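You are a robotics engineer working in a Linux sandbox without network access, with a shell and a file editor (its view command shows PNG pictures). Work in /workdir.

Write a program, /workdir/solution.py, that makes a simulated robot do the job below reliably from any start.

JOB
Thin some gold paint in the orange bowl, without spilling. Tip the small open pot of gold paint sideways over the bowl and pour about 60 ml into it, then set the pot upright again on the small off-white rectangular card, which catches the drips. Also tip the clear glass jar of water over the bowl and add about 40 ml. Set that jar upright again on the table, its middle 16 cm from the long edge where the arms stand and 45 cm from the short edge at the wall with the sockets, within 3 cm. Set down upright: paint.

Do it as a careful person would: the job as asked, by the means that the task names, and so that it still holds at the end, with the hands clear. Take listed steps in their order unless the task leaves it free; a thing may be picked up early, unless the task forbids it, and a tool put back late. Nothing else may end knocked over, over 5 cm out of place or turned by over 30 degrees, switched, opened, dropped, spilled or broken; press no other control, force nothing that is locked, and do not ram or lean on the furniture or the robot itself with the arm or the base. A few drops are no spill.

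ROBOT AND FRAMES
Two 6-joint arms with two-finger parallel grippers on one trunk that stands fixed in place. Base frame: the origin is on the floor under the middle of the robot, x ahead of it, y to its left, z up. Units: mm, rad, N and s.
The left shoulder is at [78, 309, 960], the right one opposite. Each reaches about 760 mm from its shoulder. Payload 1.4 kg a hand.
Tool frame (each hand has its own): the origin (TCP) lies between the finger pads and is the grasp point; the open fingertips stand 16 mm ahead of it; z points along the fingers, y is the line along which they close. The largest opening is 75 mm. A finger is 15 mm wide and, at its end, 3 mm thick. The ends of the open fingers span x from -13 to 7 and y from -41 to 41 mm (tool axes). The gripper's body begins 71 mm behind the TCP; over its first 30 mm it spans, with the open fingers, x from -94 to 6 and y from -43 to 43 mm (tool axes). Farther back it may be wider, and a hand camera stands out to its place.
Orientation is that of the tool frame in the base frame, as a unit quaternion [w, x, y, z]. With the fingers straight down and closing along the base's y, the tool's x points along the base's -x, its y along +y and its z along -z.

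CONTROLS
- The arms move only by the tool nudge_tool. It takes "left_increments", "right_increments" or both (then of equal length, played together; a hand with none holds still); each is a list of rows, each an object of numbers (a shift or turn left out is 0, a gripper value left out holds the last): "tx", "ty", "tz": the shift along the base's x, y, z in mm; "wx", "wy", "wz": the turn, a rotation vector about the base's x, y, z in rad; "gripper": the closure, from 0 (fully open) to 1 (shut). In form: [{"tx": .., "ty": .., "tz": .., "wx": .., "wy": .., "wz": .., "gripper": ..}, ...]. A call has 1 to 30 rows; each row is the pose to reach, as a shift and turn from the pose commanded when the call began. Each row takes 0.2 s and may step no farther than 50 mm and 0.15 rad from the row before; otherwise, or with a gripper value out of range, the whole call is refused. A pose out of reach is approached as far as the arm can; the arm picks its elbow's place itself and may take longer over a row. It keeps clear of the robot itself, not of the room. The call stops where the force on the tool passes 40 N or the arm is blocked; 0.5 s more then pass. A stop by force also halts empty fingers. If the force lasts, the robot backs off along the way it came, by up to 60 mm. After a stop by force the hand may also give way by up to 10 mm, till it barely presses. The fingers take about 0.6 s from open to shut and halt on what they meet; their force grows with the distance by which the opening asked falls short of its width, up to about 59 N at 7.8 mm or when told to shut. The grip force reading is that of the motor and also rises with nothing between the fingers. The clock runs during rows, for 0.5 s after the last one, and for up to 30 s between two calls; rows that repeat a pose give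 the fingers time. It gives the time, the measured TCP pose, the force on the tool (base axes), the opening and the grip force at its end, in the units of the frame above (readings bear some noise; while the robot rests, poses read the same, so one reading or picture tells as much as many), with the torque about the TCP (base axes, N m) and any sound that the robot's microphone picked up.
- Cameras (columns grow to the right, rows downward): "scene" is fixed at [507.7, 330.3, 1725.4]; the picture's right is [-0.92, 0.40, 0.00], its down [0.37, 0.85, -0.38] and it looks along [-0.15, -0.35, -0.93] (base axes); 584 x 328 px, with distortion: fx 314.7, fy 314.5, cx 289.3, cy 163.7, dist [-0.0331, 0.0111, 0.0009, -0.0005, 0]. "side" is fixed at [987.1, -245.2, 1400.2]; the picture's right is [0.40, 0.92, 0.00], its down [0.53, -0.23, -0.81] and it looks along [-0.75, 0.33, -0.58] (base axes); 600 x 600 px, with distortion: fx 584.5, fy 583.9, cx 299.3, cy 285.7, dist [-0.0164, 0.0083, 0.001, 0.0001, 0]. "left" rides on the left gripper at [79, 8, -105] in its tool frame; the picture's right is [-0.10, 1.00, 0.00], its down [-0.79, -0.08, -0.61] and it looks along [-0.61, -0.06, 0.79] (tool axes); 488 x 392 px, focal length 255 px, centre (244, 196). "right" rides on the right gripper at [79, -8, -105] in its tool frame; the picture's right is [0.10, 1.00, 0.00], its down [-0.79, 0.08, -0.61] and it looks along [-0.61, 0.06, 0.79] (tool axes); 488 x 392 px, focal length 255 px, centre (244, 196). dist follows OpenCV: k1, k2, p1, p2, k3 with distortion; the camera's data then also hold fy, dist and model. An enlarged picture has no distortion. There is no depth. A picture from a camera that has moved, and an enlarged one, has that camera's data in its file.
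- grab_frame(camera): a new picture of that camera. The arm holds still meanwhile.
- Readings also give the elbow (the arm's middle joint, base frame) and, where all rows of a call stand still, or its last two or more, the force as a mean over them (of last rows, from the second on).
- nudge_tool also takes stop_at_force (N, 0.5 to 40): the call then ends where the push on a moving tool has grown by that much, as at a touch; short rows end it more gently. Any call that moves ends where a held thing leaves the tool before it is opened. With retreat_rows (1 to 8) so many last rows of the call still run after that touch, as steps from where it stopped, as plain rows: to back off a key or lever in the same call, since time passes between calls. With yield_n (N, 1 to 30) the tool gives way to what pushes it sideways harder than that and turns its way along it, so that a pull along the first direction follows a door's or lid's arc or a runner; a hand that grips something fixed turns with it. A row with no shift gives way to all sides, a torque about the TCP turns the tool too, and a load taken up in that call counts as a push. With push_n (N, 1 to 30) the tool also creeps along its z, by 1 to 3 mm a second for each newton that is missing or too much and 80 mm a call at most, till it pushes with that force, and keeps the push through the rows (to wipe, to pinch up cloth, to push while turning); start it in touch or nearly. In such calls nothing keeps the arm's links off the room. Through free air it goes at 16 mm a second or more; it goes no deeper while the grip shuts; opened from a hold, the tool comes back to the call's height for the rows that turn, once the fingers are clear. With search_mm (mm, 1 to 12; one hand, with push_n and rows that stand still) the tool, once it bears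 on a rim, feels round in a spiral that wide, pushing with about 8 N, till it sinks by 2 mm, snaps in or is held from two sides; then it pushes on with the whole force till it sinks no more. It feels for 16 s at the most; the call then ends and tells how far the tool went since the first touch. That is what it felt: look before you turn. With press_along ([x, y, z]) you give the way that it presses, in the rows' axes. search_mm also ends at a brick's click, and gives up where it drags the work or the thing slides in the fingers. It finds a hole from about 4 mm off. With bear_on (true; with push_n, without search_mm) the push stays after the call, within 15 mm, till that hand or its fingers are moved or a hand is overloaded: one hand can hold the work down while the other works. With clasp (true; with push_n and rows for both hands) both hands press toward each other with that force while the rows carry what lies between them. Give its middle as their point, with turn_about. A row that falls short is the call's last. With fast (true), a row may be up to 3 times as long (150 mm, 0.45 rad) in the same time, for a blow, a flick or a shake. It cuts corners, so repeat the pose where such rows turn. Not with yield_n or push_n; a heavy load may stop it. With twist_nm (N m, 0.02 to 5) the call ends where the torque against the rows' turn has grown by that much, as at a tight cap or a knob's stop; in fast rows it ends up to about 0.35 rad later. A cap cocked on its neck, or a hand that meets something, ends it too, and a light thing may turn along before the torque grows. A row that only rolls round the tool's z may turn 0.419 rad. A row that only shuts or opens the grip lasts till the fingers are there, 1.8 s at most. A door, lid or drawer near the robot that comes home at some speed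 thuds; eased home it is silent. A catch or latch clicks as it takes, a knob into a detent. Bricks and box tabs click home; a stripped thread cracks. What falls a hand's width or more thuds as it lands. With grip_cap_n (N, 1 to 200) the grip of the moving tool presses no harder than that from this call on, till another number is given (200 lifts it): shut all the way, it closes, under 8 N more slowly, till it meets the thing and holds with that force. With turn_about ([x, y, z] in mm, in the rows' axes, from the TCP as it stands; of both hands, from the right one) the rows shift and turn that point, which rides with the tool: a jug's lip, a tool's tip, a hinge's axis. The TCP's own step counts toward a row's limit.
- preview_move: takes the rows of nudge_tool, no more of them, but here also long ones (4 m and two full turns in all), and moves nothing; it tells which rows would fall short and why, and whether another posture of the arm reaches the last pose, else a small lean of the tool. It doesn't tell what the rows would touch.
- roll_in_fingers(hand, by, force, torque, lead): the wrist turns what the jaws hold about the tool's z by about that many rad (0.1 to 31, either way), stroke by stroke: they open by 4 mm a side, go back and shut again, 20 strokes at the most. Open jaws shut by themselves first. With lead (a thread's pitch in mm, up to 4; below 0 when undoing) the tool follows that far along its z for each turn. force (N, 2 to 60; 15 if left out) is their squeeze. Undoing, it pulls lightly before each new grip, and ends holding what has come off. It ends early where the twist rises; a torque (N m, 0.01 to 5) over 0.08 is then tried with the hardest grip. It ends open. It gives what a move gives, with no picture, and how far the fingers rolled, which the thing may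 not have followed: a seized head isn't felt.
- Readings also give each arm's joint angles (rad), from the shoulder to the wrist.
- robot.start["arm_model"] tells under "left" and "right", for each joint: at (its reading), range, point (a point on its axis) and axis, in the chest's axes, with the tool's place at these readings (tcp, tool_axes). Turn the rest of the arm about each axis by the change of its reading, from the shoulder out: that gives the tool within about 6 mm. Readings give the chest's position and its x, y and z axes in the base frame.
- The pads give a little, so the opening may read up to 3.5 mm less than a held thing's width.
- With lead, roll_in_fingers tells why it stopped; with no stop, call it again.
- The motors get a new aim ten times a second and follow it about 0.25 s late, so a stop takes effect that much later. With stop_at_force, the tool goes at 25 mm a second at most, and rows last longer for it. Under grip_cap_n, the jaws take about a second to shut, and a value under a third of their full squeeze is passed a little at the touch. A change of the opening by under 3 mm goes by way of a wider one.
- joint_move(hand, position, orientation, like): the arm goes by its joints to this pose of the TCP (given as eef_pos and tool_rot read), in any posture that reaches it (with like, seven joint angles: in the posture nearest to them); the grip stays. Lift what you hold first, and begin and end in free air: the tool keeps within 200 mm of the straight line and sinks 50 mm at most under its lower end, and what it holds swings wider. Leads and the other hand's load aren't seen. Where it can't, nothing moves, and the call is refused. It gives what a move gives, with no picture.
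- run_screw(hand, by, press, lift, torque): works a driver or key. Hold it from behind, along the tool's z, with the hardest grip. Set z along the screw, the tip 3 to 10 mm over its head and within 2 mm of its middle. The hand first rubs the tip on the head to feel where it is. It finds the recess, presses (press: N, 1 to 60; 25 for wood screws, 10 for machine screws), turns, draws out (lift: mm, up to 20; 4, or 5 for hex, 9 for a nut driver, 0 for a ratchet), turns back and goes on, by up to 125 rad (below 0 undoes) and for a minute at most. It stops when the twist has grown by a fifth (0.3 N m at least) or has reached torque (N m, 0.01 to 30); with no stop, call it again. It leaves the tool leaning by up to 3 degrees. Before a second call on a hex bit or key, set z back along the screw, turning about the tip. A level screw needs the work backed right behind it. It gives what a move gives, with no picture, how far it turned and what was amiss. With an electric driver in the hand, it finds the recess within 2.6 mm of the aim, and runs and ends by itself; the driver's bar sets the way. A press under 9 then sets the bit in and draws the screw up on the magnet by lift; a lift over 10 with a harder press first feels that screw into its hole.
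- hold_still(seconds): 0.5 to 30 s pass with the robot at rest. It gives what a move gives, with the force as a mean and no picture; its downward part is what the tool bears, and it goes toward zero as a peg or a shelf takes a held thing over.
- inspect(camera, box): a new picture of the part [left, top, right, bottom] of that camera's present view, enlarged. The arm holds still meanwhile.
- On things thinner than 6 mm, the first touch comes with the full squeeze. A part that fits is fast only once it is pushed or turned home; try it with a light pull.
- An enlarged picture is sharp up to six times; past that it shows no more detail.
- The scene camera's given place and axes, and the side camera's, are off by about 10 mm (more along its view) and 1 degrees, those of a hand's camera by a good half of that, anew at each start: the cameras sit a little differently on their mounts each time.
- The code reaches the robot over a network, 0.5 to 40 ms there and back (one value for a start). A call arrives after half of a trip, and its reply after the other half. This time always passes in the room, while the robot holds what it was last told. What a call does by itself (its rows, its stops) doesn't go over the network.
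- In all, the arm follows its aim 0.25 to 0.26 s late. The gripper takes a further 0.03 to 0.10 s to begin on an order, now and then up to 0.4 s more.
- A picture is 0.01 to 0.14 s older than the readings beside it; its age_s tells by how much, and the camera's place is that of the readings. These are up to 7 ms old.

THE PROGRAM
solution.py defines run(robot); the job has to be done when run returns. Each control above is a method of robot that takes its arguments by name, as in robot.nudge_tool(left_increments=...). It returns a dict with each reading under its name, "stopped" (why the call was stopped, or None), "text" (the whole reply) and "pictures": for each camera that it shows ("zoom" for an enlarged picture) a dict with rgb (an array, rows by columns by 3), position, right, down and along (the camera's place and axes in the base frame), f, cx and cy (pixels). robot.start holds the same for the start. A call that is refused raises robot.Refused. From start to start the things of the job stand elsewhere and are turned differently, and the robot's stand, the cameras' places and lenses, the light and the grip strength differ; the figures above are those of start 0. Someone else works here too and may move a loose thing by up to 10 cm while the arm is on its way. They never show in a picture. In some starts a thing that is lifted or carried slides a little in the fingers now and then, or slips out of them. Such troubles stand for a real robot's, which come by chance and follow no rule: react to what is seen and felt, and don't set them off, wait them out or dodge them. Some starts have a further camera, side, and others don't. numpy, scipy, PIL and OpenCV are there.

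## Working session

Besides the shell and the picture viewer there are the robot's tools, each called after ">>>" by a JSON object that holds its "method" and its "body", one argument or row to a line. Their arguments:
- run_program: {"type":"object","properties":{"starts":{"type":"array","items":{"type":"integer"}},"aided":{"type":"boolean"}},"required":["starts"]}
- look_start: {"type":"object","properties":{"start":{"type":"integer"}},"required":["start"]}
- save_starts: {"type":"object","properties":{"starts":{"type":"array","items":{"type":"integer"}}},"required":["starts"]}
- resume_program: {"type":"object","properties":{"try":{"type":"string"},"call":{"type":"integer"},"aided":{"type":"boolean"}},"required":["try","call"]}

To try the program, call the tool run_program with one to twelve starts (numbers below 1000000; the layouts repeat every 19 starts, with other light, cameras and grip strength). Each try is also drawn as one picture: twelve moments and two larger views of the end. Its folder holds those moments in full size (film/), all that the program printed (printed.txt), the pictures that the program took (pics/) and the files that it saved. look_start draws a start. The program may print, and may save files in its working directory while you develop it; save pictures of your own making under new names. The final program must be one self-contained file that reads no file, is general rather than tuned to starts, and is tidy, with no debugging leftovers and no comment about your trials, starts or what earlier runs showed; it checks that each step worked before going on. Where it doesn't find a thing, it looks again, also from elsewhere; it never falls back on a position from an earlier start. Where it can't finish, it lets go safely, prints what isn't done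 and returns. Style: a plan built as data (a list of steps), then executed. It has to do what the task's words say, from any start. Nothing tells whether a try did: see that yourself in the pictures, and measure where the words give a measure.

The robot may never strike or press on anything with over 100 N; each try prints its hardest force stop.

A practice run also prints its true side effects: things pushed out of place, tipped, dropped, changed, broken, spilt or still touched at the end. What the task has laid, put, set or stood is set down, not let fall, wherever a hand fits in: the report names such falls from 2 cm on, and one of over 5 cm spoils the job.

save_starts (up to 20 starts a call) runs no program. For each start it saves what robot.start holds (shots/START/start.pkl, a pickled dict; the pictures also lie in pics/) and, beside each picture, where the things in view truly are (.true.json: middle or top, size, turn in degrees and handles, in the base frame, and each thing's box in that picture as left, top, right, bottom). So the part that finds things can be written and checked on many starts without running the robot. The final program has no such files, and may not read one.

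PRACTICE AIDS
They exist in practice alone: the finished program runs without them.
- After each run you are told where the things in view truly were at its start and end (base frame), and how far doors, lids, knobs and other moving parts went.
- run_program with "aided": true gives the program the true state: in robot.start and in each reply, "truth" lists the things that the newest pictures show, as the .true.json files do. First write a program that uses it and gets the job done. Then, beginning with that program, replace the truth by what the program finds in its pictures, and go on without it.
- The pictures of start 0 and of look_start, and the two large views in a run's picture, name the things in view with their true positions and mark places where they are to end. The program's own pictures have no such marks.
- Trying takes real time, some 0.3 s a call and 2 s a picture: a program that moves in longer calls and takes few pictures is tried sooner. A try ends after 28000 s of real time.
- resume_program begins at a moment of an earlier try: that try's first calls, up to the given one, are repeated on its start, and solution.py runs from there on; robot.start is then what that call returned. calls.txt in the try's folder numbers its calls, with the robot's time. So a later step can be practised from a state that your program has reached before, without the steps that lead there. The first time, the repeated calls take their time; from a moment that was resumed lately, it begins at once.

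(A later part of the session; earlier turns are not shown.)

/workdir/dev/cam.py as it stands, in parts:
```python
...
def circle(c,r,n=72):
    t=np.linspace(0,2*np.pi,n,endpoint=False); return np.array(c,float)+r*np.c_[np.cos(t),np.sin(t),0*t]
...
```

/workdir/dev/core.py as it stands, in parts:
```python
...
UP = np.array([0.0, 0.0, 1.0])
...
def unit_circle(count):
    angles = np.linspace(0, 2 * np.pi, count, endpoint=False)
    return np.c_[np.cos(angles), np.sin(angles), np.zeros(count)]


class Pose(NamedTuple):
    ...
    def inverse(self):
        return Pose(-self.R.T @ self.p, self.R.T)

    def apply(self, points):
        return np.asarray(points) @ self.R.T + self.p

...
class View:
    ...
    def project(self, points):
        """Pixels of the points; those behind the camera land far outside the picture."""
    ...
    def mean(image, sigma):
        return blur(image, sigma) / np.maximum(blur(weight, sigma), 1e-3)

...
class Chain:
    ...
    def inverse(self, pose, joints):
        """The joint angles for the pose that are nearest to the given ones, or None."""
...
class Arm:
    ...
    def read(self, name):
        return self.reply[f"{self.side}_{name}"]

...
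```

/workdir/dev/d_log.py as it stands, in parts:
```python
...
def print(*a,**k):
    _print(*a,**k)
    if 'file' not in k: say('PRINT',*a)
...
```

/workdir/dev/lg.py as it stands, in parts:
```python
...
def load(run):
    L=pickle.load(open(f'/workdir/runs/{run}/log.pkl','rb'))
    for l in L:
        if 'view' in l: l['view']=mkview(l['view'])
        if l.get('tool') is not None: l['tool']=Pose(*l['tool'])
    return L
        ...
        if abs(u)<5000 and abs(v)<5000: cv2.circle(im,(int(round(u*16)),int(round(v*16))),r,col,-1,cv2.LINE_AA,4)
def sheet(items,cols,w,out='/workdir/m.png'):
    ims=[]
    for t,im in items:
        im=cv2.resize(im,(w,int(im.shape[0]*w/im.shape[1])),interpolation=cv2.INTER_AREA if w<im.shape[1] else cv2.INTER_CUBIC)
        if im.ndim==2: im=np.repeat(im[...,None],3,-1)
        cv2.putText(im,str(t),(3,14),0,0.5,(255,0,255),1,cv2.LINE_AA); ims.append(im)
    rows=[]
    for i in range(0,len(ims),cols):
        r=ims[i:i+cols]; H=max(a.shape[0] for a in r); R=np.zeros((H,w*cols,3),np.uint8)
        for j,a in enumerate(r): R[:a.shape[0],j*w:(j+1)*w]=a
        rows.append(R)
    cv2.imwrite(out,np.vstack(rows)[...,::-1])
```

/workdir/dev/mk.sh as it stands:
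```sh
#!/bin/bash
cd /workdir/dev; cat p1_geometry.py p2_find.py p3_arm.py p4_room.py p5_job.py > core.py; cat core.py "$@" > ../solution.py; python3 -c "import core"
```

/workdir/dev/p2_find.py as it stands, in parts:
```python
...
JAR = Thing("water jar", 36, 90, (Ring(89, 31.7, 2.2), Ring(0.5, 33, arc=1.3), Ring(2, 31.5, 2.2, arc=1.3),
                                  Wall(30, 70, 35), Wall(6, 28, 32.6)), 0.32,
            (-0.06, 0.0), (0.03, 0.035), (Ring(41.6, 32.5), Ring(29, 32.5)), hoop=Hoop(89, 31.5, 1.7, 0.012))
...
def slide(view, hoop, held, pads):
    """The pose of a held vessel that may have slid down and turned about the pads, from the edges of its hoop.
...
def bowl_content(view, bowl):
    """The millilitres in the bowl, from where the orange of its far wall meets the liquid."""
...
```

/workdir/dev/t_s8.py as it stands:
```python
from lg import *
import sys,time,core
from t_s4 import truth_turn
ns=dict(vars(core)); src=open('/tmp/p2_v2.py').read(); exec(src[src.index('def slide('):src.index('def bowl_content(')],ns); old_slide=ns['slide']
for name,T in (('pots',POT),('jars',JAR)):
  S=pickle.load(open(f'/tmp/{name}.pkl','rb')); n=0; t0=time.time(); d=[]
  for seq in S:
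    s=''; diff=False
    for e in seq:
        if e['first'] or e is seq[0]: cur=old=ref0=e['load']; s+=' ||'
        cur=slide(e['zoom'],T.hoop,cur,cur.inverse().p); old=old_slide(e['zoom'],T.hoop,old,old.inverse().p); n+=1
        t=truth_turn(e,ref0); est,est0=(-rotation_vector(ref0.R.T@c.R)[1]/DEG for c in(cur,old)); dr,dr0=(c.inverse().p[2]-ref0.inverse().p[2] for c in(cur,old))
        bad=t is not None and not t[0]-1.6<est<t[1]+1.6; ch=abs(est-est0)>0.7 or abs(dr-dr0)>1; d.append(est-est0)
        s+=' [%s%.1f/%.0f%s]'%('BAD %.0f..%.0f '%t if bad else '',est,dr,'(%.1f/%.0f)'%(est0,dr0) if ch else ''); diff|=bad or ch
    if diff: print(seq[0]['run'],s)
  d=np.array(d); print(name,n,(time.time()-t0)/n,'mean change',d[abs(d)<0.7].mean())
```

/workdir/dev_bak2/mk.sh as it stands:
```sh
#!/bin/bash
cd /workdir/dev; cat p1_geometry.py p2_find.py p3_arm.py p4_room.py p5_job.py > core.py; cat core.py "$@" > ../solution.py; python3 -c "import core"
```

```bash
cd /workdir/dev; cat p5_job.py
```

```text
# ---------------------------------------------------------------- the job

class Pouring(NamedTuple):
    """How a vessel is poured."""
    side: str
    vessel: Thing
    amount: float       # ml
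    weights: tuple      # N, before and after the pour
    lip: float          # the mouth's radius
    lead: float         # how far the lip is held past the bowl's middle
    tilt: float         # the tilt that lets the amount out
    ml_per_tilt: float
    rate: float         # rad/s of tipping
    hold: float         # s at the full tilt; none for a thin liquid, whose waning stream would run down the wall
    again: float        # ml that a second pour to the same tilt lets out
    gauge: Callable     # reads a level, in ml, that rises by what is poured

    def let_out(self, tilt):
        """The millilitres to be expected if this tilt is reached."""
        return self.amount + (tilt - self.tilt) * self.ml_per_tilt

    def topped_up(self, total):
        """The further pour that brings the amount to this total."""
        return self._replace(amount=total, tilt=self.tilt + (total - self.again - self.amount) / self.ml_per_tilt,
                             lead=self.lead + TOP_UP_LEAD)


JAR_SPOT = {"front": 160.0, "wall": 450.0}
TOP_UP_LEAD = 12.0
HIGHEST_HOLD = GRASP.p[2] + 13


class Job:
    """The steps of the job. Each checks its work and raises Trouble if it has not worked."""

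    def __init__(self, robot):
        self.robot = robot
        self.calibration = Calibration()
        self.arms = {side: Arm(robot, side, self.calibration) for side in ("left", "right")}
        self.room = Room()
        self.table = None
        self.lean = np.zeros(6)
        self.doubted = {}           # by thing: the place at which a low view last missed it
        self.taken_from = {}        # by vessel: where it first stood
        self.level_before = {}      # by vessel: its gauge's reading before the pour
        self.expected = {}          # by vessel: the ml that its tilts so far should have let out

    # moving and looking

    def travel(self, arm, goal):
        arm.follow(self.room.route(arm, goal))

    def park(self, arm):
        azimuth = {"left": 50, "right": -35}[arm.side] * DEG
        if arm.load is None:
            goal = Pose(at_height(arm.foot + 265 * heading(azimuth), 270), hand_axes(azimuth, 15 * DEG))
        else:
            goal = arm.holding(standing(arm.foot + 380 * heading(azimuth / 3), azimuth / 3, 150))
        if np.linalg.norm(goal.p - arm.pose.p) > 30:
            self.travel(arm, goal)

    def scene(self):
        """A sharp top view from the scene camera, with the arms out of the way."""
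        for arm in self.arms.values():
            self.park(arm)
        whole = View(self.robot.grab_frame(camera="scene")["pictures"]["scene"])
        corners = [np.array([i, j]) * 0.324 * whole.size for i in range(3) for j in range(3)]
        boxes = [np.r_[corner, corner + 0.352 * whole.size].astype(int).tolist() for corner in corners]
        top = top_view(whole, [View(self.robot.inspect(camera="scene", box=box)["pictures"]["zoom"]) for box in boxes])
        return top.placed(top.pose.moved(self.lean))

    def look_down(self, arm, place):
        self.travel(arm, self.room.overlook(arm, place))
        return arm.look(self.table)

    def note(self, view, things):
        """Enter those of the things that the view shows anywhere on the table."""
        for thing in things:
            found = search(view, thing, self.room.spots())
            if found is not None:
                self.room.places[thing] = found

    def hunt(self, thing):
        """Look for a thing that is not where it was: from above, then along the table with the free hands."""
        held = [arm.load.thing for arm in self.arms.values() if arm.load is not None]
        top = self.scene()
        self.room.places.pop(thing, None)
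        self.note(top, [other for other in THINGS if other not in held])
        front = self.room.front
        along = np.cross(UP, front.inward)
        for arm in self.arms.values():
            for aside in (-200, 0, 200):
                if thing not in self.room.places and arm.load is None:
                    reach = (arm.foot - front.point) @ along + aside
                    self.note(self.look_down(arm, front.point + 130 * front.inward + reach * along), [thing])
            self.park(arm)
        if thing not in self.room.places:
            raise Trouble(f"the {thing.name} is nowhere to be seen")

    def spot(self, view, thing):
        """The thing's pose in the view, at its known place or within a push from there, or None."""
        before = self.room.places[thing]
        near = fit(view, thing.parts, before, on_table(thing), 21)
        if near.score > thing.proof and apart(near.pose.p, before.p) < 14:
            return near.pose
        return search(view, thing, self.room.spots(before.p, 140))

    def glimpse(self, view, thing):
        """The thing's pose in a low view, or None if it seems to have been moved. Each place is doubted only once."""
        before = self.room.places[thing]
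        near = fit(view, thing.parts, before, on_table(thing), 21)
        if near.score > 0.85 * thing.proof and apart(near.pose.p, before.p) < 14:
            return near.pose
        if thing in self.doubted and apart(self.doubted[thing].p, before.p) < 6:
            return before
        self.doubted[thing] = before
        return None

    def locate(self, arm, thing):
        """Hold the empty hand over the thing and fix its place. Gives the view."""
        for _ in range(4):
            if thing not in self.room.places:
                self.hunt(thing)
            place = self.room.places[thing].p
            view = self.look_down(arm, place)
            found = self.spot(view, thing)
            if found is None:
                self.hunt(thing)
                continue
            self.room.places[thing] = found
            if apart(found.p, place) < 45:
                return view
        raise Trouble(f"the {thing.name} does not stay where it is seen")

    def check_hold(self, arm):
        """Make sure of the held vessel and of how it sits. Gives the view past it."""
        view = arm.look(self.table)
        if arm.grips(arm.load.thing):
            arm.look_at_load()
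        if not self.holds_well(arm):
            raise Trouble(f"the {arm.load.thing.name} has slipped in the fingers")
        return arm.past_load(view)

    @staticmethod
    def holds_well(arm):
        return arm.grips(arm.load.thing) and arm.load.pose.inverse().p[2] < HIGHEST_HOLD

    # handling

    def tip(self, arm, pouring, stance, start, end, rate, weight=None):
        """Take the held vessel gently from one tilt to another, with its lip over the bowl."""
        count = max(2, int(np.ceil(abs(end - start) / rate / arm.ROW_TIME)))
        tilts = start + (end - start) * eased(count)
        arm.follow([self.room.tipped(arm, pouring, stance, tilt) for tilt in tilts], weight)

    def check_bowl(self, view):
        """Bring the bowl's place up to date. It must not have been moved."""
        found = self.spot(view, BOWL) or self.glimpse(view, BOWL)
        before = self.room.places.pop(BOWL)
        if found is not None:
            self.room.places[BOWL] = found
        if found is None or apart(found.p, before.p) > 14:
            raise Trouble("the bowl seems to have been moved")

    def gauge_bowl(self, arm):
        """The millilitres in the bowl, seen past the held vessel."""
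        self.travel(arm, self.room.beside_bowl(arm))
        view = self.check_hold(arm)
        return bowl_content(view, fit(view, BOWL.parts, self.room.places[BOWL], on_table(BOWL), 6).pose)

    def gauge_jar(self, arm):
        """The millilitres in the held jar, counted below zero, so that they rise with a pour as the bowl's do."""
        view = self.check_hold(arm)
        return -jar_content(view, arm.held)

    def aim_at_bowl(self, arm, pouring):
        """Hold the vessel over the bowl, tipped as far as it stays dry. Gives the stance."""
        stance = self.room.stance(arm, pouring)
        self.travel(arm, self.room.tipped(arm, pouring, stance, 0))
        arm.make_up_lag(0.5)
        self.tip(arm, pouring, stance, 0, LOOK_TILT, 18 * DEG)
        self.check_bowl(self.check_hold(arm))
        return stance

    def let_flow(self, arm, pouring):
        """Tip in one go, so that the stream leaves the lip cleanly, and back. Gives the hand's farthest pose."""
        stance = self.aim_at_bowl(arm, pouring)
        arm.make_up_lag(0.7)
        self.tip(arm, pouring, stance, LOOK_TILT, BRINK_TILT, 8 * DEG)
        asked = pouring.tilt + np.clip(BRINK_TILT - arm.held.tilt, -3 * DEG, 3 * DEG)
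        way_back = self.room.cut_off(arm, pouring, stance, asked)
        if arm.solve(way_back) is None:
            raise Trouble(f"the {arm.side} arm could not tip the {pouring.vessel.name} back")
        self.tip(arm, pouring, stance, BRINK_TILT, asked, pouring.rate, pouring.weights[1])
        if pouring.hold:
            arm.wait(pouring.hold)
        farthest, self.expected[pouring.vessel] = arm.pose, pouring.let_out(arm.held.tilt)
        arm.follow(way_back)
        arm.wait(2)
        self.hold_upright(arm)
        arm.wait(3)
        return farthest

    def hold_upright(self, arm):
        arm.go(arm.holding(standing(arm.held.apply(GRASP.p), bearing(arm.held.R[:, 0]), CARRY_HEIGHT)), speed=60)

    def lower(self, arm, place, azimuth, floor):
        """Stand the held vessel on the place and take the hand away."""
        for height, lag_share in ((12, 0.3), (0, 0.6)):
            arm.make_up_lag(lag_share)
            arm.go(arm.holding(standing(place, azimuth, floor + height)), speed=25)
        self.release(arm)

    def release(self, arm):
        arm.bear(0.0)
        if arm.load is not None:
            self.room.places[arm.load.thing] = standing(arm.held.p, 0)
        arm.load = None
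        arm.grip(0.0)
        arm.trim *= 0
        arm.go(backed(arm.pose, 75), speed=40)

    def jar_spot(self):
        """The place for the jar, measured from the table's two edges."""
        edges = (self.room.front, JAR_SPOT["front"]), (self.room.wall, JAR_SPOT["wall"])
        return at_height(sum((edge.point @ edge.inward + distance * self.calibration.scale) * edge.inward
                             for edge, distance in edges), 0)

    # steps

    def survey(self):
        """Map the table, and find its long edge and the things on it."""
        top = self.scene()
        lean = TableMap(top).lean([arm.first_view for arm in self.arms.values()])
        self.lean = self.lean + lean
        top = top.placed(top.pose.moved(lean))
        self.table = TableMap(top)
        turns = np.arange(-12, 12.1, 0.5) * DEG
        self.room.front = table_edge(top, at_height((380, -100), 0), heading(0), 190, 900, turns)
        if self.room.front is None:
            raise Trouble("the table's long edge is not to be seen")
        self.note(top, THINGS)

    def find_wall(self):
        """Find the table's short edge with the right hand's camera; two views must agree."""
        arm, front = self.arms["right"], self.room.front
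        inward = np.cross(UP, front.inward)
        arm.look(self.table)
        seen = []
        for azimuth, back in ((-65, 90), (-50, 110), (-75, 50), (-40, 70)):
            beside = front.point + ((arm.foot - front.point) @ inward - back) * inward
            self.travel(arm, Pose(at_height(beside + 80 * front.inward, 235), hand_axes(azimuth * DEG, 25 * DEG)))
            edge = table_edge(arm.look(self.table), beside + 110 * front.inward - 300 * inward, inward, 220, 190, [0])
            if edge is not None:
                for other in seen:
                    if abs((edge.point - other.point) @ inward) < 18:
                        self.room.wall = Edge((edge.point + other.point) / 2, inward)
                        return self.park(arm)
                seen.append(edge)
        raise Trouble("the table's short edge is not to be seen")

    def find_bowl(self, side):
        self.locate(self.arms[side], BOWL)

    def pick_up(self, pouring):
        """Take the vessel from the side, watching it on the way, unless it is held already."""
        arm, vessel = self.arms[pouring.side], pouring.vessel
        if arm.load is not None:
            return
        self.locate(arm, vessel)
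        place = self.room.places[vessel].p
        azimuth = self.room.grasp_azimuth(arm, vessel, place, GRASP)
        across = np.cross(UP, heading(azimuth))
        self.travel(arm, backed(standing(place, azimuth, 15) @ GRASP, 75))
        for distance, lag_share in ((50, 0.0), (28, 0.7), (0, 0.7)):
            found = self.glimpse(arm.look(self.table), vessel)
            if found is None:
                raise Trouble(f"the {vessel.name} seems to have been moved")
            place = place + 0.7 * np.clip((found.p - place) @ across, -4, 4) * across
            arm.make_up_lag(lag_share)
            arm.go(backed(standing(place, azimuth) @ GRASP, distance), speed=35)
        arm.grip(1.0)
        if not arm.grips(vessel):
            raise Trouble(f"the fingers have not closed on the {vessel.name}")
        local = arm.pose.inverse() @ standing(place, azimuth)
        arm.load = Load(vessel, local.shifted([0, -local.apply(GRASP.p)[1], 0]))
        self.taken_from.setdefault(vessel, self.room.places.pop(vessel).p)
        self.check_hold(arm)
        arm.trim *= 0
        arm.bear(pouring.weights[vessel in self.expected])
        arm.go(arm.holding(standing(place, azimuth, CARRY_HEIGHT)), speed=60)
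        self.check_hold(arm)

    def next_pour(self, pouring, poured):
        """The pour that is still due, or None. A top-up goes by the mean of what the level and the tilts tell."""
        if pouring.vessel not in self.expected:
            return pouring
        expected = self.expected[pouring.vessel]
        missing = pouring.amount - (max(poured, pouring.amount / 2) + expected) / 2
        return pouring.topped_up(expected + missing) if missing > pouring.amount / 8 else None

    def pour(self, pouring):
        """Pour, read the level, and top up while too much is missing."""
        self.pick_up(pouring)
        arm, vessel = self.arms[pouring.side], pouring.vessel
        if BOWL not in self.room.places:
            self.hunt(BOWL)
        level = pouring.gauge(self, arm)
        poured = level - self.level_before.setdefault(vessel, level)
        for _ in range(3):
            due = self.next_pour(pouring, poured)
            if due is None:
                break
            farthest = self.let_flow(arm, due)
            poured = pouring.gauge(self, arm) - self.level_before[vessel]
            self.expected[vessel] = due.let_out((farthest @ arm.load.pose).tilt)
        print(f"The level shows about {poured:.0f} ml poured from the {vessel.name}.")
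        if poured < pouring.amount / 2:
            raise Trouble("too little has reached the bowl")

    def set_down(self, pouring, support):
        """Stand the vessel on the support, or without one on the jar's spot, and look where it has come to stand."""
        self.pick_up(pouring)
        arm, vessel = self.arms[pouring.side], pouring.vessel
        floor = 0 if support is None else support.height
        for _ in range(4):
            if support is not None and support not in self.room.places:
                self.hunt(support)
            place = self.jar_spot() if support is None else self.room.places[support].p
            azimuth = self.room.grasp_azimuth(arm, vessel, place, arm.load.pose.inverse())
            arm.trim *= 0
            if support is None:
                break
            self.travel(arm, arm.holding(standing(place - 65 * heading(azimuth), azimuth, CARRY_HEIGHT)))
            if self.glimpse(self.check_hold(arm), support) is not None:
                break
            self.hunt(support)
        else:
            raise Trouble(f"the {support.name} does not stay where it is seen")
        self.travel(arm, arm.holding(standing(place, azimuth, floor + 30)))
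        self.check_hold(arm)
        self.lower(arm, place, azimuth, floor)
        view = self.locate(arm, vessel)
        if support is not None:
            self.room.places[support] = self.spot(view, support) or self.room.places[support]
            place = self.room.places[support].p
        if apart(self.room.places[vessel].p, place) > 14:
            raise Trouble(f"the {vessel.name} does not stand on its place")

    def rest(self, side):
        self.park(self.arms[side])

    # when a step has not worked

    def put_back(self, arm):
        place = self.taken_from[arm.load.thing]
        azimuth = self.room.grasp_azimuth(arm, arm.load.thing, place, arm.load.pose.inverse())
        self.travel(arm, arm.holding(standing(place, azimuth, 30)))
        self.lower(arm, place, azimuth, 0)

    def recover(self):
        """Hold a vessel upright, or put it back if the hold is poor; open a low, empty hand and draw it back."""
        for arm in self.arms.values():
            arm.wait(0.5)
            arm.trim *= 0
            if arm.load is not None and arm.read("finger_gap") > 25:
                self.hold_upright(arm)
                if not self.holds_well(arm):
                    self.put_back(arm)
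            elif arm.load is not None or arm.pose.p[2] < TABLE_Z + 90:
                self.release(arm)

    def let_go(self):
        """Stand held vessels back where they were taken from, and take the hands away."""
        for arm in self.arms.values():
            if arm.load is not None:
                self.put_back(arm)
            self.park(arm)


PAINT = Pouring("left", POT, amount=60, weights=(3.2, 2.5), lip=21, lead=12, tilt=81.2 * DEG, ml_per_tilt=2.6 / DEG,
                rate=8 * DEG, hold=5, again=0, gauge=Job.gauge_bowl)
WATER = Pouring("right", JAR, amount=40, weights=(3.0, 2.6), lip=32, lead=10, tilt=72.6 * DEG, ml_per_tilt=4.0 / DEG,
                rate=24 * DEG, hold=0, again=9, gauge=Job.gauge_jar)
PLAN = [
    ("look over the table", Job.survey),
    ("find the table's short edge", Job.find_wall),
    ("find the bowl for the paint", Job.find_bowl, "left"),
    ("pick up the paint pot", Job.pick_up, PAINT),
    ("pour 60 ml of paint into the bowl", Job.pour, PAINT),
    ("set the paint pot on the card", Job.set_down, PAINT, CARD),
    ("take the left hand away", Job.rest, "left"),
    ("find the bowl for the water", Job.find_bowl, "right"),
    ("pick up the water jar", Job.pick_up, WATER),
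    ("pour 40 ml of water into the bowl", Job.pour, WATER),
    ("set the water jar on its spot", Job.set_down, WATER, None),
    ("take the right hand away", Job.rest, "right"),
]
ATTEMPTS = 6


def attempt(job, name, step, *arguments):
    """Run a step and tell whether it has worked. A computation that fails on its data counts as a failed step."""
    try:
        step(job, *arguments)
        return True
    except (Trouble, job.robot.Refused, ArithmeticError, LookupError, ValueError, cv2.error) as trouble:
        print(f"Trouble in the step '{name}': {trouble}.")
        return False


def run(robot):
    job = Job(robot)
    for index, step in enumerate(PLAN):
        for _ in range(ATTEMPTS):
            if attempt(job, *step):
                break
            attempt(job, "recover", Job.recover)
        else:
            attempt(job, "let go", Job.let_go)
            print("Not done: " + "; ".join(name for name, *_ in PLAN[index:]) + ".")
            return
    print("Done.")
```

```bash
cd /workdir/dev; sed -n '/^def slide/,/^def bowl_content/p' /tmp/p2_v2.py; cat t_s9.py; cat mk_jars.py
```

```text
def slide(view, hoop, held, pads):
    """The pose of a held vessel that may have slid down and turned about the pads, from the edges of its hoop."""
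    drops, turns = np.mgrid[-3:40:0.2, -2:13:0.5].reshape(2, -1)
    axes = Rotation.from_rotvec(np.outer(turns * DEG, [0, -1, 0])).as_matrix()
    shifts = pads - axes @ pads - drops[:, None] * UP
    around = np.array([point for point in unit_circle(44) if abs(point[0]) > 0.3])
    core = hoop.radius * around + hoop.height * UP
    aside = np.cross(np.cross(UP, around), core - held.inverse().apply(view.pose.p))
    aside *= hoop.tube / np.linalg.norm(aside, axis=1, keepdims=True)
    down, across = np.linalg.norm(np.gradient(blur(np.log(view.rgb + 12.0), 1.0), axis=(0, 1)), axis=-1)
    steps = np.maximum(down - 0.7 * across, 0)
    inner, outer = (sample(steps, view.project(held.apply(edge @ axes.transpose(0, 2, 1) + shifts[:, None])))
                    for edge in (core - aside, core + aside))
    scores = np.sqrt(inner / (inner + hoop.contrast) * outer / (outer + hoop.contrast)).mean(1)
    best = np.argmax(scores - 0.004 * np.hypot(drops, turns))
    return held @ Pose(shifts[best], axes[best])


def bowl_content(view, bowl):
from lg import *
import core
src=open('p2_find.py').read(); src=src[src.index('def slide('):src.index('def bowl_content(')]
src=src.replace("    return held @","    INFO.update(total=np.sqrt(edges[0]*edges[1]).mean(1)-doubts,drops=drops,turns=turns,best=best)\n    return held @")
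ns=dict(vars(core),INFO={}); exec(src,ns); I=ns['INFO']
for name,T in (('pots',POT),('jars',JAR)):
  rows=[]
  for seq in pickle.load(open(f'/tmp/{name}.pkl','rb')):
    for e in seq:
        if e['first'] or e is seq[0]: cur=e['load']
        cur=ns['slide'](e['zoom'],T.hoop,cur,cur.inverse().p); b=I['best']; out=[]
        for far in (abs(I['drops']-I['drops'][b])>5, abs(I['turns']-I['turns'][b])>=3):
            o=np.argmax(np.where(far,I['total'],-9)); out+=[I['total'][b]-I['total'][o],I['drops'][o],I['turns'][o]]
        rows.append((out,e['run'],e['i'],I['total'][b],e['tag'][-24:]))
  for k in (0,3):
    print(name,'drop' if k==0 else 'turn','margins pct',np.percentile([r[0][k] for r in rows],[1,5,20,50]).round(2))
    for r in sorted(rows,key=lambda r:r[0][k])[:6]: print('   ',r[1],r[2],'%.2f'%r[3],np.round(r[0][k:k+3],2),r[4])
from lg import *
import glob,sys
out=[]
for f in sorted(glob.glob('../runs/*/log.pkl')):
    run=f.split('/')[-2]
    if int(run[:3])<16: continue
    try: L=load(run)
    except Exception as e: print(run,'x'); continue
    seq=[]
    for i,l in enumerate(L):
        if l['tag']!='rim' or not l['load'] or l['load'][0]!='water jar' or 'mount' not in l: continue
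        p=L[i-1]; t=[t for t in (p.get('truth') or []) if t['name']=='rinsing jar']
        m=Pose(*l['mount']); first='pick_up' in p['tag'] and (l['tool']@Pose(*l['load'][1])).p[2]<760
        seq.append(dict(run=run,i=i,first=first,tag=p['tag'],raw=p['view'].placed(m),zoom=l['view'].placed(m),tool=l['tool'],load=Pose(*l['load'][1]),truth=t[0] if t else None,gap=l['gap']))
    if seq: out.append(seq)
pickle.dump(out,open('/tmp/jars.pkl','wb'))
print(len(out),sum(map(len,out)))
```

```bash
cd /workdir/dev; cat > t_s10.py <<'E'
from lg import *
import core
def mk(path):
    src=open(path).read(); src=src[src.index('def slide('):src.index('def bowl_content(')]
    if 'edges[0]' in src: src=src.replace("    return held @","    INFO.update(total=np.sqrt(edges[0]*edges[1]).mean(1)-doubts,drops=drops,turns=turns,best=best)\n    return held @")
    else: src=src.replace("    return held @","    INFO.update(total=scores-0.004*np.hypot(drops,turns),drops=drops,turns=turns,best=best)\n    return held @")
    ns=dict(vars(core),INFO={}); exec(src,ns); return ns
N,O=mk('p2_find.py'),mk('/tmp/p2_v2.py')
rows=[]
for seq in pickle.load(open('/tmp/jars.pkl','rb')):
    for k,e in enumerate(seq):
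        if e['first'] or e is seq[0]: cur=e['load']
        out=[]
        for ns in (N,O):
            r=ns['slide'](e['zoom'],JAR.hoop,cur,cur.inverse().p); I=ns['INFO']; b=I['best']
            o=np.argmax(np.where(abs(I['drops']-I['drops'][b])>5,I['total'],-9))
            out+=[I['total'][b],I['drops'][b],I['total'][b]-I['total'][o],I['drops'][o]]
        if e['run']=='021_start144' and k>=5:
            im=e['zoom'].rgb.copy()
            for P,c in ((r,(255,0,0)),):
                for px in e['zoom'].project(P.apply(JAR.hoop.radius*unit_circle(44)+JAR.hoop.height*UP)): cv2.circle(im,tuple(px.round().astype(int)),1,c,-1)
            cv2.imwrite(f'/tmp/j{k}.png',im[...,::-1])
        cur=r
        rows.append((out,e['run'],k))
a=np.array([r[0] for r in rows])
print('new margins',np.percentile(a[:,2],[1,5,20,50]).round(2),'old',np.percentile(a[:,6],[1,5,20,50]).round(2))
for r in sorted(rows,key=lambda r:r[0][6])[:10]: print(r[1],r[2],np.round(r[0],2))
ims=[cv2.imread(f'/tmp/j{k}.png') for k in (5,6,7)]
cv2.imwrite('/workdir/m.png',np.hstack(ims))
E
python3 t_s10.py
```

```text
new margins [0.11 0.16 0.26 0.33] old [0.11 0.16 0.27 0.34]
016_start83 5 [ 0.46  0.6   0.08 39.    0.48  0.6   0.09 39.  ]
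017_start62 5 [ 0.49  0.    0.11 36.    0.51  0.    0.1  36.  ]
018_start44 5 [ 0.63 -0.2   0.13  6.6   0.64 -0.2   0.11  6.4 ]
021_start145 5 [ 0.58 -0.2   0.11  5.8   0.6  -0.2   0.11  5.8 ]
021_start144 6 [ 0.59  0.    0.11 24.4   0.61  0.2   0.11 24.4 ]
016_start96 0 [ 0.69  0.8   0.13 31.6   0.71  0.8   0.13 31.6 ]
018_start53 5 [ 0.56  0.    0.15  8.6   0.58  0.    0.13 12.6 ]
018_start42 5 [ 0.62  0.    0.13  8.4   0.66 -0.2   0.14  8.  ]
020_start137 4 [ 0.59 -0.2   0.15  7.    0.62 -0.2   0.14  7.  ]
018_start53 3 [ 0.55 -0.2   0.14  5.8   0.59 -0.2   0.14 10.  ]
```

View /workdir/m.png

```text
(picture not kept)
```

```bash
cd /workdir/dev; grep -n "mgrid\[-3:40" core.py p2_find.py; ./mk.sh; grep -n "mgrid\[-3:40" core.py; python3 t_s8.py 2>&1 | tail -20; awk 'length>120{print FILENAME": "FNR": "length}' ../solution.py
```

```text
core.py:473:    drops, turns = np.mgrid[-3:40:0.2, -9:13:0.5].reshape(2, -1)
p2_find.py:184:    drops, turns = np.mgrid[-3:40:0.2, -2:13:0.5].reshape(2, -1)
473:    drops, turns = np.mgrid[-3:40:0.2, -2:13:0.5].reshape(2, -1)
016_start83  || [0.5/-0] [4.0/1] [7.0/2(4.5/3)] [7.0/3(5.5/3)] [7.0/3] [8.5/3] [8.5/3] || [0.5/-3] [0.5/-3] [0.5/-3] [0.5/-3]
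017_start43  || [0.5/-0] [0.5/-0] [0.5/-0] [0.5/-0] [0.5/-0] [3.0/2(1.5/2)] [3.0/2(1.5/2)]
017_start54  || [0.5/0] [0.5/0] [0.5/0] [1.0/0] [0.5/0] [3.5/2] [5.5/2(7.5/2)]
017_start72  || [0.5/-1] || [0.5/-1] [0.5/-1] [0.5/-1] [0.5/-1] [0.5/-1(9.0/-2)] [0.5/-1(9.0/-2)] [0.5/-1(9.5/-2)] [0.5/-1(9.5/-2)]
018_start53  || [0.5/-0] [0.5/-0] [0.5/-0] [0.5/-0] [1.5/1] [BAD 6..7 1.5/1] [4.5/2] [4.5/3(5.5/2)] [5.0/2] [6.5/1(5.5/2)] [5.0/2]
021_start144  || [0.5/-0] [0.5/-0] [3.0/1] [3.0/1(9.0/0)] [9.0/2] [9.0/2] [9.0/2] [9.0/2]
050_start185  || [0.5/-0] [0.5/-0] [0.5/-0] [0.5/-0(8.0/-1)] [0.5/-0(8.0/-1)]
050_start191  || [0.5/-2] [2.0/-1] [2.0/-1] [5.0/-1] [5.0/-1] [5.0/-1(10.5/-2)] [5.0/-1(10.5/-2)]
050_start193  || [0.5/-1] [0.5/-1] [0.5/-1] [0.5/-1] [4.5/2(6.5/1)]
pots 261 0.2699375061239776 mean change 0.04918032786885221
017_start43  || [-0.5/-1] [3.5/1] || [-1.0/-2] [-1.0/-2] [-1.0/-2] [-1.0/-2] [-1.0/-3] [-1.0/-3] [BAD -0..0 -2.5/-4]
jars 209 0.12958240166805576 mean change 0.014354066985645692
```

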